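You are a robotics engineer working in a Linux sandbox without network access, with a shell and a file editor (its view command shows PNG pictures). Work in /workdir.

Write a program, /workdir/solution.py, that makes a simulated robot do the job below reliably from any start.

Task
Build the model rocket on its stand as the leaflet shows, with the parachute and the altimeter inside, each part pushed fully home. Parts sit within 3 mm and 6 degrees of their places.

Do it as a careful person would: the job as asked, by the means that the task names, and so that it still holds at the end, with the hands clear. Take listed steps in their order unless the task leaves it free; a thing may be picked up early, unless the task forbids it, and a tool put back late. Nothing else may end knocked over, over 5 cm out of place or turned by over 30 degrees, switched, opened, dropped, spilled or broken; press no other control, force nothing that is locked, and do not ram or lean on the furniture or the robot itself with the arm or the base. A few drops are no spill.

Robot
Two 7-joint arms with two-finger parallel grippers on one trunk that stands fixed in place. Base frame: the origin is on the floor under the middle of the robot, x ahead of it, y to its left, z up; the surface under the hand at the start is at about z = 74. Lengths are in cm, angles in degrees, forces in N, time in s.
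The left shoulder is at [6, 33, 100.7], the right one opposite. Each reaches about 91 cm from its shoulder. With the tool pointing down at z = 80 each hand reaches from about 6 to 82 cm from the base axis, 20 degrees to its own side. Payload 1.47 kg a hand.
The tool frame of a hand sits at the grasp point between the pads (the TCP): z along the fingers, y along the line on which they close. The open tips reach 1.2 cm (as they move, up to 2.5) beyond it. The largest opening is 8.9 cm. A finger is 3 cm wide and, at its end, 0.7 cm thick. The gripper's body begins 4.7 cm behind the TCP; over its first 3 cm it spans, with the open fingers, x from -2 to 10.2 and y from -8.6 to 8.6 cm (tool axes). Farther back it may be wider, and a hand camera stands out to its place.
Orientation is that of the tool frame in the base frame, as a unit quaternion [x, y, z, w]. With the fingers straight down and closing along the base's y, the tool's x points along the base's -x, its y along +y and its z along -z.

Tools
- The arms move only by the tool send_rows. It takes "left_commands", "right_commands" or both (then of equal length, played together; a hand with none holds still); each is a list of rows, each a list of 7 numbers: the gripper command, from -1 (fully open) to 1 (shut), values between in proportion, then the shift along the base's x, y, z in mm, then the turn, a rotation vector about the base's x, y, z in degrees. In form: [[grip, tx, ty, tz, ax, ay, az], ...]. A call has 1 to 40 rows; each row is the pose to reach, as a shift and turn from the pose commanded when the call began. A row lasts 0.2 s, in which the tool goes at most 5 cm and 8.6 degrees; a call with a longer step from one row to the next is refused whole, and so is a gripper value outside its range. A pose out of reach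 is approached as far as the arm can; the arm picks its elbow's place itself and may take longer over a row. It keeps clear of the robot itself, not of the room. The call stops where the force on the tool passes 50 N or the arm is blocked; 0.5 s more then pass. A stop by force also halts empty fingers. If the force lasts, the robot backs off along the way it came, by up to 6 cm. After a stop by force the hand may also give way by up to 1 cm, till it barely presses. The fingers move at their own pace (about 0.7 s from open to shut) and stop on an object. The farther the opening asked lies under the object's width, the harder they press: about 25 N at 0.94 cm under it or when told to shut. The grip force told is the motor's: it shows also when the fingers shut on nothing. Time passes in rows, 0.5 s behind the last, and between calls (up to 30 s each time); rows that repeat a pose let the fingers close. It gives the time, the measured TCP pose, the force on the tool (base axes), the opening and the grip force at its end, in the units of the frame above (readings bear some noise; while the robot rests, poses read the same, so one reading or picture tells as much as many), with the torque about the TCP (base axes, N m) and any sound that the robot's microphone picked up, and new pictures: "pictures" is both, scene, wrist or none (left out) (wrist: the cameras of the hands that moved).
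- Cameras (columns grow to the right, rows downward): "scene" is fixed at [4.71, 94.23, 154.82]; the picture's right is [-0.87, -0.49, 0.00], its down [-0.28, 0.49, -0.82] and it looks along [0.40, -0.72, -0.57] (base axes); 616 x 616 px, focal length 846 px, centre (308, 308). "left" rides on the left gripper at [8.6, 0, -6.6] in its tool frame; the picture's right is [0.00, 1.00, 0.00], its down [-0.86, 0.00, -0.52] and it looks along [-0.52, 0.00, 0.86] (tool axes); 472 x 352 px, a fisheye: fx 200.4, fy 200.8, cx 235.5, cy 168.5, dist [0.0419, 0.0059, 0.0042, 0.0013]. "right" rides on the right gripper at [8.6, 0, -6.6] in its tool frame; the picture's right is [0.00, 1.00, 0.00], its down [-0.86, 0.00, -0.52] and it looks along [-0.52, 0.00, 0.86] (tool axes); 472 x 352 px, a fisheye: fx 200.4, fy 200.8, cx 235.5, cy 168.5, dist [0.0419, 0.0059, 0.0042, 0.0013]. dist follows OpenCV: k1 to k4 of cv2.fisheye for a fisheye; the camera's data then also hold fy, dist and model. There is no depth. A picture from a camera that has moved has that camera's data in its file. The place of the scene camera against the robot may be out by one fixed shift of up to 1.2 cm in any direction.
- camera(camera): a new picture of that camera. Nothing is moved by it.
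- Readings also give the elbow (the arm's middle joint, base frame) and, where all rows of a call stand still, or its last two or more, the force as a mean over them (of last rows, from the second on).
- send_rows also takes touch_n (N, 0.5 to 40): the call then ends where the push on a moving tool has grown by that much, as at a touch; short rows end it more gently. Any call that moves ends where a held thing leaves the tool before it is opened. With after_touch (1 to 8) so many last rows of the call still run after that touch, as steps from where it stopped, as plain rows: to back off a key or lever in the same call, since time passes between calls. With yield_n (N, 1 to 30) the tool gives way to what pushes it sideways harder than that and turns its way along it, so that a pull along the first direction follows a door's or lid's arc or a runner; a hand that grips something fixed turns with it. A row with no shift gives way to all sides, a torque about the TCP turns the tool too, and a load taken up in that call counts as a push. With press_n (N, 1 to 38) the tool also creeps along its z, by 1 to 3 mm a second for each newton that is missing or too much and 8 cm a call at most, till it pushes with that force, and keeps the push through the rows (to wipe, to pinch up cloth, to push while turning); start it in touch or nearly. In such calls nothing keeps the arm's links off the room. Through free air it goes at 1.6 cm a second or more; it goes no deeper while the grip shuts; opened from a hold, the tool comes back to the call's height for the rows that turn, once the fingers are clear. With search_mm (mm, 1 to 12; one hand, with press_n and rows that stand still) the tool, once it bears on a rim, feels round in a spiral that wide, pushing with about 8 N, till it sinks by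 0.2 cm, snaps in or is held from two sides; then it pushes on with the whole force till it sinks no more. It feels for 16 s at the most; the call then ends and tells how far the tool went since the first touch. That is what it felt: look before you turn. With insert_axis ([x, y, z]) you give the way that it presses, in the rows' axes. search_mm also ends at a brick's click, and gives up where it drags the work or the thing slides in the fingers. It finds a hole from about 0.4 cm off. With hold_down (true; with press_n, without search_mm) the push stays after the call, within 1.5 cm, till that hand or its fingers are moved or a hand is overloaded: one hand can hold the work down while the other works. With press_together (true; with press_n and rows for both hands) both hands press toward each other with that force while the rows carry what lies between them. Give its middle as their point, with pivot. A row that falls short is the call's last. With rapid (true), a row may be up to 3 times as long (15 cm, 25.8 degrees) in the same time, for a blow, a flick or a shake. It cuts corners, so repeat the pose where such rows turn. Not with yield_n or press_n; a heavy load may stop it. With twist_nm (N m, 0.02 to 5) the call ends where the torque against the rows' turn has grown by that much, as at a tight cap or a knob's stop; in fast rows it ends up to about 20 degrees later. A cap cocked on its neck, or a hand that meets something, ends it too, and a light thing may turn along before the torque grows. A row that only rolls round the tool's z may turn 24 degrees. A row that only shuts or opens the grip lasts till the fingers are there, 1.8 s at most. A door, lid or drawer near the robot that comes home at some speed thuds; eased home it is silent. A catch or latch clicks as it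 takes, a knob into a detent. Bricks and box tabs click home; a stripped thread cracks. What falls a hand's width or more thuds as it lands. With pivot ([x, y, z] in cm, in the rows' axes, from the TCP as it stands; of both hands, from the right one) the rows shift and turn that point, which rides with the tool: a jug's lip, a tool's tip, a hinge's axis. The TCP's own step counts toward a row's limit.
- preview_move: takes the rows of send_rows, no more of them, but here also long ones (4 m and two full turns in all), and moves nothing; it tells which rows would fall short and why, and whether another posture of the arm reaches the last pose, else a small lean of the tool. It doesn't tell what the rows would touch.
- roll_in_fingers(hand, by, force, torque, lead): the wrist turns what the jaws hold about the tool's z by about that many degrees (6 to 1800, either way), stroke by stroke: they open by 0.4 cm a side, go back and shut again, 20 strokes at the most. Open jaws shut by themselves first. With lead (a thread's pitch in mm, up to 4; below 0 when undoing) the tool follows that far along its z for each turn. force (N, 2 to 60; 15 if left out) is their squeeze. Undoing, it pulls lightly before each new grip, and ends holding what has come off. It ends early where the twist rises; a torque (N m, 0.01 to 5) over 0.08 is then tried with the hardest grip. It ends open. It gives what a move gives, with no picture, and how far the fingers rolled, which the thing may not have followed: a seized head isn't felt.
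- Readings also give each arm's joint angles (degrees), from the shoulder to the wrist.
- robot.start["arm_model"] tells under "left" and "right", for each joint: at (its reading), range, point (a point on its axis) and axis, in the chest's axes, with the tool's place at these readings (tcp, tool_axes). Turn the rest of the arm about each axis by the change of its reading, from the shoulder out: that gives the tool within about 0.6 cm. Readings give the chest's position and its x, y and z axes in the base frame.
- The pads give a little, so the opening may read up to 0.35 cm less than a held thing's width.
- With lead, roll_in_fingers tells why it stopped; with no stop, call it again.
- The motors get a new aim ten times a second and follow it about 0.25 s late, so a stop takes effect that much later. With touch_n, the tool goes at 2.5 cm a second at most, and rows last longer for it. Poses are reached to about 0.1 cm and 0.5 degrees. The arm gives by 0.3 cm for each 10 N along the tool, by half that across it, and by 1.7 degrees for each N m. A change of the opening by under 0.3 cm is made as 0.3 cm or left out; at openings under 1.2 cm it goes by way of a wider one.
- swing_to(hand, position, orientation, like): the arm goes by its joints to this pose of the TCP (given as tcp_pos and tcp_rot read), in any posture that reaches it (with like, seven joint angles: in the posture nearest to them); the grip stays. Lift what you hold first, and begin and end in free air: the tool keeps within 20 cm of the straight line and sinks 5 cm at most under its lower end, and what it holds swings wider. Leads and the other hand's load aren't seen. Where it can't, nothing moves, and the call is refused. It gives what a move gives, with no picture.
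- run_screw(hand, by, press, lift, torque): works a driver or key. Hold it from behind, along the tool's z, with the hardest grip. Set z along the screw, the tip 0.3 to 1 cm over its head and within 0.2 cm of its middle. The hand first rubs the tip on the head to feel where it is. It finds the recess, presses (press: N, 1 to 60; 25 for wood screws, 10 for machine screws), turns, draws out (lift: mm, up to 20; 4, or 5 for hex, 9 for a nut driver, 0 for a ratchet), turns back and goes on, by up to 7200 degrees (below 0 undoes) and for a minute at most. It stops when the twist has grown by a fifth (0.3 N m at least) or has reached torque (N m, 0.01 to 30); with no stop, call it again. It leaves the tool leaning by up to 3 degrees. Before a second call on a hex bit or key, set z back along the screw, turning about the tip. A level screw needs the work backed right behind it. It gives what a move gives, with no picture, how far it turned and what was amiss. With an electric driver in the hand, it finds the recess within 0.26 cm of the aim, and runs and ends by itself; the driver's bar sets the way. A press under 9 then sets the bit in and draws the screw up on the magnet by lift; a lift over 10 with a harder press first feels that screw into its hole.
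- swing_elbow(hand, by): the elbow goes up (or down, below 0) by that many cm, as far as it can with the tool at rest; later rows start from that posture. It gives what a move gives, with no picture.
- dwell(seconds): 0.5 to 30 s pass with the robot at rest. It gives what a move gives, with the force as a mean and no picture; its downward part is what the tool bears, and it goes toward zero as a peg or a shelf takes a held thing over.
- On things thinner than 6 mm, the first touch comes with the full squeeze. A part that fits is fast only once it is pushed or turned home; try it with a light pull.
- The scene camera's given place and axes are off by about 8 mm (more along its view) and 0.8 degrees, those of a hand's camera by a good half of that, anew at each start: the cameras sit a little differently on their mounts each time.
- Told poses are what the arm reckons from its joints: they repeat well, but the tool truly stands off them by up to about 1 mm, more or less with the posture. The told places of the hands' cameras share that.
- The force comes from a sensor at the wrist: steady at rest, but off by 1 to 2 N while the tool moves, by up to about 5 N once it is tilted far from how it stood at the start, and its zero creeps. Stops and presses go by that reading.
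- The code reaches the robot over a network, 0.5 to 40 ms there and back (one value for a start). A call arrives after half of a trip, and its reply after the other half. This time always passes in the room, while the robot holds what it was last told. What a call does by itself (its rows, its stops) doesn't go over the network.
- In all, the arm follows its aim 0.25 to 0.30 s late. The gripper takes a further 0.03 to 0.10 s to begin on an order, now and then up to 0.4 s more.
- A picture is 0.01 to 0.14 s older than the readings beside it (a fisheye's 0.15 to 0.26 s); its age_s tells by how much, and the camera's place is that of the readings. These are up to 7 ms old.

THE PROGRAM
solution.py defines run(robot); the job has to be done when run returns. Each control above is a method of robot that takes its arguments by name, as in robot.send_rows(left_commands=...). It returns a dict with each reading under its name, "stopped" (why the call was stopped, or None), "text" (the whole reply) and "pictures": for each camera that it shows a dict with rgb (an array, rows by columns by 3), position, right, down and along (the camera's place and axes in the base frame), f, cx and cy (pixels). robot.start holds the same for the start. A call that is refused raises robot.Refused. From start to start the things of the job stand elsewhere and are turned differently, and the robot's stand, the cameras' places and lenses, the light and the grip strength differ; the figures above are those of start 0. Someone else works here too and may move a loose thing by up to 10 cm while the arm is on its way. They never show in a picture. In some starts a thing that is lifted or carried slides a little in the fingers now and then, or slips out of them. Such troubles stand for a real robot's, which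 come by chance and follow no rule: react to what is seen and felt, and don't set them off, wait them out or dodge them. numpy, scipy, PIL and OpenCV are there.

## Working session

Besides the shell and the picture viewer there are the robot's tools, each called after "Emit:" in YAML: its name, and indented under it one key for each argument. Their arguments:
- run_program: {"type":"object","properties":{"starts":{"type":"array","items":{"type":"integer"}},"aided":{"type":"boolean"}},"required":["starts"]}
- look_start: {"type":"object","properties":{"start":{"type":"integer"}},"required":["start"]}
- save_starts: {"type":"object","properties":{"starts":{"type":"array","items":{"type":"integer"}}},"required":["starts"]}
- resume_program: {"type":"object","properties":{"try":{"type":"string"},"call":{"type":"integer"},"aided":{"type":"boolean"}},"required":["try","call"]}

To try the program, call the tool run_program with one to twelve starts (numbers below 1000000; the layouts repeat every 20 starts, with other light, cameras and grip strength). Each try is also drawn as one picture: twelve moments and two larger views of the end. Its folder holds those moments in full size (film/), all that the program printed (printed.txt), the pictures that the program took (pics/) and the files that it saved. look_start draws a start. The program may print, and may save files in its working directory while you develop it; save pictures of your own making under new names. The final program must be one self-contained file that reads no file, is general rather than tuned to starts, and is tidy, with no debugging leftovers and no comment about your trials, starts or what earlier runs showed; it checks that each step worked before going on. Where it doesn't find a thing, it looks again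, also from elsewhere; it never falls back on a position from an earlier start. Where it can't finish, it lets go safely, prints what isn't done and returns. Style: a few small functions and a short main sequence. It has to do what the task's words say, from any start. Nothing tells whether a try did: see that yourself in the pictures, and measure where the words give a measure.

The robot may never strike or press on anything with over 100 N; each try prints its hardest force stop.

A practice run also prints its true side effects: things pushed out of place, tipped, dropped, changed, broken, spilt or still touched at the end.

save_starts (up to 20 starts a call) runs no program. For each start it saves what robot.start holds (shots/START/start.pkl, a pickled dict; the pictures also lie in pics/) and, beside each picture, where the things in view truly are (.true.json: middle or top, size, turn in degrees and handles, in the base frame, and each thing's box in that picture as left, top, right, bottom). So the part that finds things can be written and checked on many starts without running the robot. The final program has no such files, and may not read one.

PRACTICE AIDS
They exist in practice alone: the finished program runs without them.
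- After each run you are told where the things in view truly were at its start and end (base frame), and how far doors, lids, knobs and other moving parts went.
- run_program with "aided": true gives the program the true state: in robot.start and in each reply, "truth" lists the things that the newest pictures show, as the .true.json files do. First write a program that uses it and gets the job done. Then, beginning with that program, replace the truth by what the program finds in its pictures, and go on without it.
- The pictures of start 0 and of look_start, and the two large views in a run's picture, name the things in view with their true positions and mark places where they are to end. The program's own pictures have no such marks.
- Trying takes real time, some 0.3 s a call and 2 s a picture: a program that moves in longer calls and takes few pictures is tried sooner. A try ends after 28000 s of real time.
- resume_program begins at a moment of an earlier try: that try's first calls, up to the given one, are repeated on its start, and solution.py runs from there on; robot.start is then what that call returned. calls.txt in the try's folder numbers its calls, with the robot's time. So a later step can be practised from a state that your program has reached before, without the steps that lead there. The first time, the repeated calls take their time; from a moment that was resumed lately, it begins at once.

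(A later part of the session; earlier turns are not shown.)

```bash
cd /workdir; ls; ls d; cat d/vision.py
```

```text
d
pics
runs
shots
solution.py
start0
w
arms.py
build.py
job.py
m0.pkl
mounts.pkl
s.py
spy.py
t.py
t1.py
t10.py
t11.py
t12.py
t13.py
t14.py
t2.py
t3.py
t4.py
t5.py
t6.py
t7.py
t8.py
t9.py
things.py
v.py
vision.py
x1.py
x2.py
"""Builds the model rocket: three fins, body tube, parachute, coupler, altimeter, clear tube, nose.

Lengths are in cm, angles in degrees, forces in N. Poses are 4x4 matrices in the base frame.
Everything is found with the two hand cameras, by fitting the parts' outlines to the pictures.
"""
from dataclasses import dataclass, field

import cv2
import numpy as np
from scipy.ndimage import gaussian_filter1d, map_coordinates
from scipy.optimize import least_squares
from scipy.spatial import ConvexHull
from scipy.spatial.transform import Rotation

BENCH = 74.0
UP = np.array([0.0, 0.0, 1.0])
X, Y, Z, ROLL, PITCH, YAW = range(6)


# ---------------------------------------------------------------- geometry

def wrap(angle):
    return (angle + 180) % 360 - 180


def heading(yaw):
    return np.array([np.cos(np.radians(yaw)), np.sin(np.radians(yaw)), 0.0])


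def frame(at=(0, 0, 0), yaw=0.0, pitch=0.0):
    pose = np.eye(4)
    pose[:3, :3] = Rotation.from_euler('ZY', [yaw, pitch], degrees=True).as_matrix()
    pose[:3, 3] = at
    return pose


def nudge(pose, step):
    """The pose after a shift and turn (six numbers) along its own axes."""
    change = frame(step[:3])
    change[:3, :3] = Rotation.from_rotvec(step[3:], degrees=True).as_matrix()
    return pose @ change


def placed(pose, points):
    return np.asarray(points, float) @ pose[:3, :3].T + pose[:3, 3]


def yaw_of(pose):
    return np.degrees(np.arctan2(-pose[0, 1], pose[1, 1]))


def apart(a, b):
    """Horizontal distance."""
    return np.linalg.norm((np.asarray(a) - b)[..., :2], axis=-1)


def turned(*profile, sides=48):
    """Corner points of a body of revolution, from (radius, height) pairs."""
    ring = np.array([heading(a) for a in np.arange(sides) * 360 / sides])
    return np.concatenate([radius * ring + height * UP for radius, height in profile])


def plate(corners, thickness):
    """Corner points of an upright plate, from (x, z) pairs."""
    return np.array([(x, y, z) for x, z in corners for y in (-thickness / 2, thickness / 2)])


# ---------------------------------------------------------------- vision

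def ramp(value, zero, one):
    return np.clip((value - zero) / (one - zero), 0, 1)


def sample(image, pixels):
    return map_coordinates(image, [pixels[..., 1], pixels[..., 0]], order=1, mode='nearest')


class View:
    """One picture of a hand camera. `mount` is that camera's shared correction (shift, turn)."""

    def __init__(self, picture, mount):
        self.picture, self.mount, self.maps = picture, mount, {}
        axes = np.array([picture['right'], picture['down'], picture['along']]).T
        self.told = frame(picture['position'])
        self.told[:3, :3] = Rotation.from_matrix(axes).as_matrix()
        self.rgb = picture['rgb'].astype(np.float32)
        log = np.log(cv2.GaussianBlur(self.rgb, (0, 0), 0.8) + 8)
        black = (log.max(2) < np.median(log) - 0.8) & (np.ptp(log, axis=2) < 0.35)
        self.seen = (~black).astype(np.float32)
        below = np.mgrid[-20:21, -20:21, :1].reshape(3, -1).T + [*self.told[:2, 3], BENCH]
        pixels = self.project(below)
        pixels = pixels[self.shows(pixels)]
        bench = np.stack([sample(log[..., k], pixels) for k in range(3)], 1)
        tint = bench - bench[:, 1:2]
        alike = np.linalg.norm(tint[::5, None] - tint, axis=2) < 0.03
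        log -= np.median(bench[alike[alike.sum(1).argmax()]], axis=0).astype(np.float32)
        self.warm, self.blue = log[..., 0] - log[..., 1], log[..., 2] - log[..., 1]
        self.light, self.vivid = log.mean(2), np.hypot(self.warm, self.blue)

    def eye(self, mount=None):
        return nudge(self.told, self.mount if mount is None else mount)

    def project(self, points, mount=None):
        eye, lens = self.eye(mount), self.picture
        v = (points - eye[:3, 3]) @ eye[:3, :3]
        off_axis = np.hypot(v[..., 0], v[..., 1]) + 1e-9
        angle = np.arctan2(off_axis, v[..., 2])
        radius = angle * np.polyval([*lens['dist'][::-1], 1], angle ** 2) / off_axis
        return v[..., :2] * radius[..., None] * [lens['f'], lens['fy']] + [lens['cx'], lens['cy']]

    def inside(self, pixels):
        rows, columns = self.seen.shape
        radius = np.linalg.norm(pixels - [columns / 2, rows / 2], axis=-1)
        return (radius < columns / 2 - 12) & (pixels[..., 1] > 3) & (pixels[..., 1] < rows - 4)

    def shows(self, pixels):
        return self.inside(pixels) & (sample(self.seen, pixels) > 0.5)

    def likeness(self, colour):
        """How much each pixel looks like the named colour, judged against the bench's."""
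        if colour not in self.maps:
            self.maps[colour] = COLOURS[colour](self).astype(np.float32)
        return self.maps[colour]

    def hue(self, middle, width):
        return ramp(abs(wrap(np.degrees(np.arctan2(self.blue, self.warm)) - middle)), width + 8, width - 8)


COLOURS = {
    'red': lambda v: v.hue(-2, 18) * ramp(v.warm, 0.35, 0.8),
    'orange': lambda v: v.hue(-36, 24) * ramp(v.warm, 0.3, 0.55),
    'wood': lambda v: v.hue(-50, 20) * ramp(v.vivid, 0.12, 0.3) * ramp(v.warm, 0.6, 0.45),
    'lit wood': lambda v: 1.3 * v.likeness('wood') * np.exp(v.light),
    'blue': lambda v: v.hue(125, 28) * ramp(v.vivid, 0.25, 0.6),
    'green': lambda v: v.hue(-140, 25) * ramp(v.vivid, 0.15, 0.4),
    'capped green': lambda v: np.maximum(v.likeness('green'), ramp(v.light, -0.3, -0.5) * cv2.dilate(v.likeness('green'), np.ones((25, 25)))),
    'grey': lambda v: ramp(v.vivid, 0.32, 0.15),
    'white': lambda v: ramp(v.warm, 0.025, 0.06) * ramp(v.vivid, 0.35, 0.2),
    'clear': lambda v: ramp(v.warm, -0.025, -0.06) * ramp(v.vivid, 0.35, 0.2),
    'bench': lambda v: ramp(v.vivid, 0.07, 0.04),
    'dark': lambda v: -2 * v.light,
}


class Piece:
    """A convex piece of a thing: its corner points, and the colour inside its outline."""

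    def __init__(self, colour, corners):
        self.colour, self.corners = colour, corners
        self.faces = ConvexHull(corners, qhull_options='QJ').equations

    def hides(self, points, eye):
        toward = (eye - points) / np.linalg.norm(eye - points, axis=1, keepdims=True)
        probes = points[:, None] + toward[:, None] * np.array([[0.25], [0.7], [2.0]])
        return ((probes @ self.faces[:, :3].T + self.faces[:, 3]).max(2) < -0.05).any(1)

    def silhouette(self, view, pose):
        """Points round the outline (in the thing's frame), their pixels and outward normals."""
        rays = placed(pose, self.corners) - view.eye()[:3, 3]
        rays = Rotation.align_vectors([UP], [rays.mean(0)])[0].apply(rays)
        flat = rays[:, :2] / np.maximum(rays[:, 2:], 0.5) * view.picture['f']
        hull = cv2.convexHull(flat.astype(np.float32), returnPoints=False).ravel()
        hull = np.append(hull, hull[0])
        along = np.append(0, np.cumsum(np.linalg.norm(np.diff(flat[hull], axis=0), axis=1)))
        stops = np.linspace(0, along[-1], int(np.clip(along[-1] / 1.5, 12, 110)), endpoint=False)
        points, ahead = (np.stack([np.interp(s, along, self.corners[hull, k]) for k in range(3)], 1)
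                         for s in (stops, stops + 0.1))
        pixels = view.project(placed(pose, points))
        normals = (view.project(placed(pose, ahead)) - pixels)[:, ::-1] * [1, -1]
        normals /= np.linalg.norm(normals, axis=1, keepdims=True) + 1e-9
        return points, pixels, normals * np.sign(np.sum((pixels - pixels.mean(0)) * normals))


def outlines(view, pieces, pose):
    """Piece by piece, the stretches of outline that the view can show."""
    eye = placed(np.linalg.inv(pose), view.eye()[:3, 3])
    shapes = {piece: piece.silhouette(view, pose) for piece in pieces}
    for piece, (points, pixels, normals) in shapes.items():
        keep = view.inside(pixels)
        for other, (_, rim, outward) in shapes.items():
            if other is not piece and other.colour == piece.colour:
                keep &= ((pixels[:, None] - rim) * outward).sum(2).max(1) > -0.2
            elif other is not piece:
                keep &= ~other.hides(points, eye)
        yield piece.colour, points[keep], pixels[keep], normals[keep]


def edges(view, pieces, pose, reach):
    """For each outline point, the best edge within `reach` pixels across it, and whether there is one."""
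    found = []
    steps = np.arange(-reach - 2.5, reach + 2.6, 0.5)
    for colour, points, pixels, normals in outlines(view, pieces, pose):
        scan = pixels[:, None] + steps[:, None] * normals[:, None]
        rgb = np.stack([sample(view.rgb[..., k], scan) for k in range(3)], -1)
        slope = gaussian_filter1d(gaussian_filter1d(rgb, 1.6, axis=1, order=1), 0.7, axis=0)
        slope = 2 * np.linalg.norm(slope, axis=2)
        like = sample(view.likeness(colour), scan)
        here = slope[:, 4:-4]
        worth = here / (here + 8) * ramp(like[:, :-8] - like[:, 8:], 0.1, 0.6)
        worth *= (here >= slope[:, 3:-5]) & (here > slope[:, 5:-3])
        best = (worth * (1 - 0.5 * (steps[4:-4] / (reach + 0.5)) ** 2)).argmax(1)
        row = np.arange(len(best))
        a, b, c = (slope[row, best + k] for k in (3, 4, 5))
        shift = steps[best + 4] + np.clip(0.25 * (a - c) / (a - 2 * b + c - 1e-6), -0.25, 0.25)
        found.append((points, pixels + shift[:, None] * normals, normals, worth[row, best] > 0.15))
    return [np.concatenate(column) for column in zip(*found)]


def fit(views, pieces, pose, free, reaches=(6, 3, 2), calibrate=False):
    """Moves `pose` along its `free` axes till the outlines lie on edges; also gives the share that does.

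    With `calibrate`, the camera's mount is corrected along with it.
    """
    for reach in reaches:
        matches = [edges(view, pieces, pose, reach) for view in views]

        def moved(x):
            step = np.zeros(6)
            step[free] = x[:len(free)]
            return nudge(pose, step)

        def misses(x):
            mount = x[-6:] if calibrate else None
            return np.concatenate([((view.project(placed(moved(x), points[ok]), mount) - pixels[ok]) * normals[ok]).sum(1)
                                   for view, (points, pixels, normals, ok) in zip(views, matches)] + [0.3 * x])

        start = np.append(np.zeros(len(free)), views[0].mount if calibrate else [])
        result = least_squares(misses, start, loss='cauchy', f_scale=reach / 5, max_nfev=25)
        pose = moved(result.x)
        if calibrate:
            views[0].mount[:] = result.x[-6:]
    count = sum(len(match[0]) for match in matches)
    return pose, np.sum(abs(result.fun[:-len(start)]) < 1) / max(count, 12)


def votes(views, thing, attitude, spots):
    """For each spot, how well the thing's colour fills its shape there and stops at its border."""
    colour, corners = thing.colour or thing.pieces[0].colour, thing.corners
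    middle = (corners.min(0) + corners.max(0)) / 2
    arms = (corners - middle)[::1 + len(corners) // 15]
    beyond = arms + 1.2 * arms / (abs(arms).max(0) + 1e-9)
    probes = placed(attitude, middle + np.concatenate([0.45 * arms, 0.8 * arms, beyond]))
    weights = np.repeat([0.5, 0.5, -0.7], len(arms)) / len(arms)
    total, count = 0, 0.3
    for view in views:
        pixels = view.project(spots[:, None] + probes)
        shown = view.shows(pixels[:, weights > 0]).mean(1) > 0.3
        total = total + shown * (sample(np.clip(view.likeness(colour), 0, 1), pixels) @ weights)
        count = count + shown
    return total / count


def locate(views, thing, near, radius, others):
    """The pose of the thing on the bench within `radius` of `near`, beside the `others`; or None."""
    ticks = np.arange(-radius, radius + 0.1, thing.grid)
    spots = np.array([(near[0] + x, near[1] + y, BENCH) for x in ticks for y in ticks if np.hypot(x, y) <= radius])
    for other in others:
        spots = spots[other.distance(spots + 0.5 * UP) > 0.3]
    scores = np.array([votes(views, thing, attitude, spots) for attitude in thing.attitudes])
    best, best_score = None, 0
    for _ in range(4):
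        turn, spot = np.unravel_index(scores.argmax(), scores.shape)
        vote = scores[turn, spot]
        if vote < 0.15:
            break
        scores[:, apart(spots, spots[spot]) < 2.5] = 0
        pose, share = fit(views, thing.pieces, frame(spots[spot]) @ thing.attitudes[turn], thing.free, (14, 7, 3, 2))
        if share > thing.enough and vote * share > best_score:
            best, best_score = pose, vote * share
    return best
```

```bash
cd /workdir; cat d/things.py; cat d/arms.py
```

```text
# ---------------------------------------------------------------- the things

@dataclass(eq=False)
class Thing:
    name: str
    pieces: list                # convex pieces: (colour inside the outline, corner points), foot at the origin
    width: float = 0.0          # between the fingers
    hold: tuple = (0, 0, 0)     # where the TCP goes, in the thing's frame
    seat: float = 0.0           # its foot's height over the bench in the rocket
    mouth: float = 0.0          # the height at which its foot enters
    push: float = 12.0
    attitudes: list = field(default_factory=lambda: [frame()])
    free: list = field(default_factory=lambda: [X, Y])
    colour: str = None          # by which it is sought, if not that of its first piece
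    grid: float = 0.5
    enough: float = 0.3         # the share of its outline that must be seen
    pose: np.ndarray = None

    def __post_init__(self):
        self.corners = np.concatenate([piece.corners for piece in self.pieces])
        self.height = self.corners[:, 2].max()
        self.bulk = np.unique(ConvexHull(np.vstack([self.corners, self.corners * [1, 1, 0]])).equations.round(3), axis=0)

    def distance(self, points):
        return (placed(np.linalg.inv(self.pose), points) @ self.bulk[:, :3].T + self.bulk[:, 3]).max(1)


def stand():
    return Thing('stand', [Piece('lit wood', turned((4.6, 1.0)))], grid=1.0)


def tail():
    """With the stand's disc, the bore on top and the three slots."""
    slot = plate([(1.85, 1.2), (2.49, 1.2), (2.49, 6.8), (1.85, 6.8)], 1.29)
    slots = [Piece('grey', placed(frame(yaw=a), slot)) for a in (0, 120, 240)]
    return Thing('tail', stand().pieces + [Piece('dark', turned((0.9, 8.8)))] + slots)


def holder():
    return Thing('fin holder', [Piece('lit wood', plate([(-4, 0.8), (0, 0.8), (4, 0.8)], 14))], grid=1.0,
                 attitudes=[frame(yaw=a) for a in range(0, 180, 15)], free=[X, Y, YAW])


def fin(number):
    blade = plate([(0.1, 0), (5.8, 0), (5.8, 1.7), (0.8, 5), (0.1, 5)], 0.4)
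    root = plate([(0, 0), (0.3, 0), (0.3, 5), (0, 5)], 0.8)
    return Thing(f'fin {number}', [Piece('red', blade), Piece('red', root)], 0.4, (2.6, 0, 3.76), 1.7, 6.8, 6.0)


def round_parts():
    """In the leaflet's order."""
    stripes = [Piece('red', turned((2.16, z), (2.16, z + 0.7))) for z in (1.35, 6.93)]
    ogive = turned((2.15, 1.25), (2.13, 3.2), (2.0, 4.2), (1.69, 5.2), (1.17, 6.2), (0.64, 7.0), (0.05, 7.75))
    return [
        Thing('body tube', [Piece('white', turned((2.16, 0), (2.16, 9))), Piece('dark', turned((1.93, 9)))] + stripes,
              4.3, (0, 0, 7.0), 6.8, 8.8),
        Thing('parachute', [Piece('orange', turned((1.25, 0), (1.6, 0.6), (1.6, 4.36), (1.48, 4.8)))], 3.2, (0, 0, 5.3), 8.8, 15.8),
        Thing('coupler', [Piece('blue', turned((1.72, 0), (1.92, 0.4), (1.92, 3.1), (1.8, 3.47))),
                          Piece('blue', turned((2.15, 1.2), (2.15, 2.4))), Piece('dark', turned((1.17, 3.47)))],
              4.3, (0, 0, 3.7), 14.6, 15.8),
        Thing('altimeter', [Piece('green', turned((1.09, 0), (1.09, 2.68))), Piece('dark', turned((1.09, 2.68), (1.09, 3.24))),
                            Piece('red', turned((0.27, 3.3)))],
              2.2, (0, 0, 3.9), 17.0, 18.1, 6.0, colour='capped green'),
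        Thing('clear tube', [Piece('clear', turned((2.14, 0), (2.14, 5.6)))], 4.3, (0, 0, 4.2), 17.0, 18.1),
        Thing('nose cone', [Piece('red', ogive), Piece('red', turned((1.72, 0), (1.92, 0.4), (1.92, 1.25)))],
              4.3, (0, 0, 3.75), 21.35, 22.6),
    ]


# ---------------------------------------------------------------- the arms

WIDEST = 8.88
FLIP = np.diag([-1.0, 1.0, -1.0])       # between the tool's axes and the hand's (z up, x away from the camera)


class Trouble(Exception):
    """A step did not work out."""


def raised(pose, by):
    return frame(by * UP) @ pose


def turn_between(a, b):
    return Rotation.from_matrix(b[:3, :3] @ a[:3, :3].T).as_rotvec(degrees=True)


def tip_length(gap):
    return np.sqrt(5.5 ** 2 - (gap / 2 - 0.89) ** 2) - 3.0


def hand_shape(gap):
    """Points that fill the gripper, in the hand's frame: fingers, knuckles, camera, housing and its bracket."""
    tips, side = -tip_length(gap), gap / 2
    boxes = [((-1.5, side, tips), (1.5, side + 1.4, 2)), ((-1.5, -side - 1.4, tips), (1.5, -side, 2)),
             ((-2, -side - 4.2, tips + 4), (2, side + 4.2, 7)), ((-10.2, -4, 4.7), (2, 4, 11)),
             ((-4.5, -5.5, 7.7), (4.5, 5.5, 22)), ((4.5, -3, 9.5), (7.5, 3, 16))]
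    return np.concatenate([np.stack(np.meshgrid(*np.linspace(low, high, 5).T), -1).reshape(-1, 3) for low, high in boxes])


class Arm:
    """One arm. `pose` is where the hand is, `aim` where it was told to be."""

    def __init__(self, robot, side):
        self.robot, self.side, self.sign = robot, side, 1 if side == 'left' else -1
        self.centre = np.array([6.0, 33.0 * self.sign, 76.0])     # of the ball that the hand reaches, pointing down
        self.home = frame((44, 40 * self.sign, 116), 60 * self.sign)
        self.mount, self.opening = np.zeros(6), WIDEST
        self.load = self.hold = self.axis = None
        self.read(robot.start)
        self.aim = self.pose

    def read(self, reply):
        self.pose = frame(reply[f'{self.side}_tcp_pos'])
        self.pose[:3, :3] = Rotation.from_quat(reply[f'{self.side}_tcp_rot']).as_matrix() @ FLIP
        self.force = np.array(reply[f'{self.side}_wrist_force'])
        self.gap = reply[f'{self.side}_finger_gap']
        self.wrist = reply[f'{self.side}_joint angles'][6]

    def look(self):
        return View(self.robot.camera(camera=self.side)['pictures'][self.side], self.mount)

    def swing_home(self):
        """By the joints, into a posture from which the whole bench is within easy reach."""
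        quaternion = Rotation.from_matrix(self.home[:3, :3] @ FLIP).as_quat()
        self.read(self.robot.swing_to(hand=self.side, position=self.home[:3, 3].tolist(),
                                      orientation=quaternion.tolist(), like=[-10, 10, 0, 100, 0, 90, -125]))
        self.aim = self.pose

    def row(self, pose):
        return np.array([*(10 * (pose - self.aim)[:3, 3]), *turn_between(self.aim, pose)])

    def commands(self, rows):
        return {f'{self.side}_commands': [[1 - 2 * self.opening / WIDEST, *map(float, row)] for row in rows]}

    def move(self, pose, step=4.0, rest=3, **options):
        """Goes straight to the pose; tells whether the hand got there."""
        row = self.row(pose)
        count = int(max(np.linalg.norm(row[:3]) / (10 * step), np.linalg.norm(row[3:]) / 8)) + 1
        rows = [row * min(k / count, 1) for k in range(1, count + rest + 1)]
        reply = self.robot.send_rows(**self.commands(rows), **options)
        self.read(reply)
        self.aim = pose
        miss = self.row(self.pose)
        there = not reply['stopped'] and np.linalg.norm(miss[:3]) < 5 and np.linalg.norm(miss[3:]) < 2
        loaded = np.linalg.norm(self.force) > 1.5
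        if reply['stopped'] or not (there or loaded):
            self.aim = self.pose
        elif rest and not loaded:
            self.aim = frame(0.04 * miss[:3]) @ pose
            self.aim[:3, :3] = Rotation.from_rotvec(0.4 * miss[3:], degrees=True).as_matrix() @ pose[:3, :3]
        if not there and not loaded and not reply['stopped']: note('   short', self.side, pose[:3, 3], yaw_of(pose), miss)  #D
        return there

    def carry(self, pose):
        """Takes the held thing straight to the pose."""
        self.move(pose @ np.linalg.inv(self.hold), step=2)
        self.check_load()

    def grip(self, opening):
        self.opening = min(opening, WIDEST)
        self.move(self.aim)

    def twist(self, pose):
        """Roughly the last joint's angle with the hand at this pose."""
        x, y, _ = pose[:3, 3] - self.centre
        return wrap(self.sign * (yaw_of(pose) - np.degrees(np.arctan2(y, x))) - 177)

    def strain(self, pose):
        """How near the pose lies to the arm's limits: 0 is easy, 1 is about the end."""
        reach = np.linalg.norm(pose[:3, 3] + 24 * (pose[:3, 2] - UP) - self.centre)
        return max(ramp(abs(self.twist(pose)), 130, 180), 3 * ramp(reach, 66, 81), 3 * ramp(self.sign * pose[1, 3], -16, -34))

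    def route(self, pose, height):
        """Up to `height`, across while turning the way that the wrist can, and down to the pose."""
        start, end = (raised(p, max(height - p[2, 3], 0)) for p in (self.aim, pose))
        for p in (start, end):
            arm = p[:3, 3] - self.centre
            p[:2, 3] -= arm[:2] * max(1 - np.sqrt(max(70 ** 2 - arm[2] ** 2, 1)) / apart(arm, 0), 0)
        turn = wrap(yaw_of(pose) - yaw_of(self.aim))
        turn += 360 * round((self.sign * (self.twist(pose) - self.wrist) - turn) / 360)
        legs = int(abs(turn) / 120) + 1
        between = [frame(yaw=turn * k / legs) @ start for k in range(1, legs)]
        for k, p in enumerate(between, 1):
            p[:3, 3] = start[:3, 3] + (end - start)[:3, 3] * k / legs
        return [start, *between, end, pose]

    def reaches(self, pose, height):
        reply = self.robot.preview_move(**self.commands(self.row(p) for p in self.route(pose, height)))
        if 'fall short' in reply['text']: note('   preview', self.side, pose[:3, 3], yaw_of(pose), reply['text'][:200])  #D
        return 'fall short' not in reply['text']

    def travel(self, pose, height):
        for p in self.route(pose, height)[:-1]:
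            if np.linalg.norm(self.row(p)) > 5:
                self.move(p, rest=0)
                self.check_load()
        there = self.move(pose)
        self.check_load()
        return there

    def check_load(self):
        if self.load and self.gap < self.load.width / 2:
            lost, self.load = self.load, None
            raise Trouble(f'the {lost.name} slipped out of the fingers')
```

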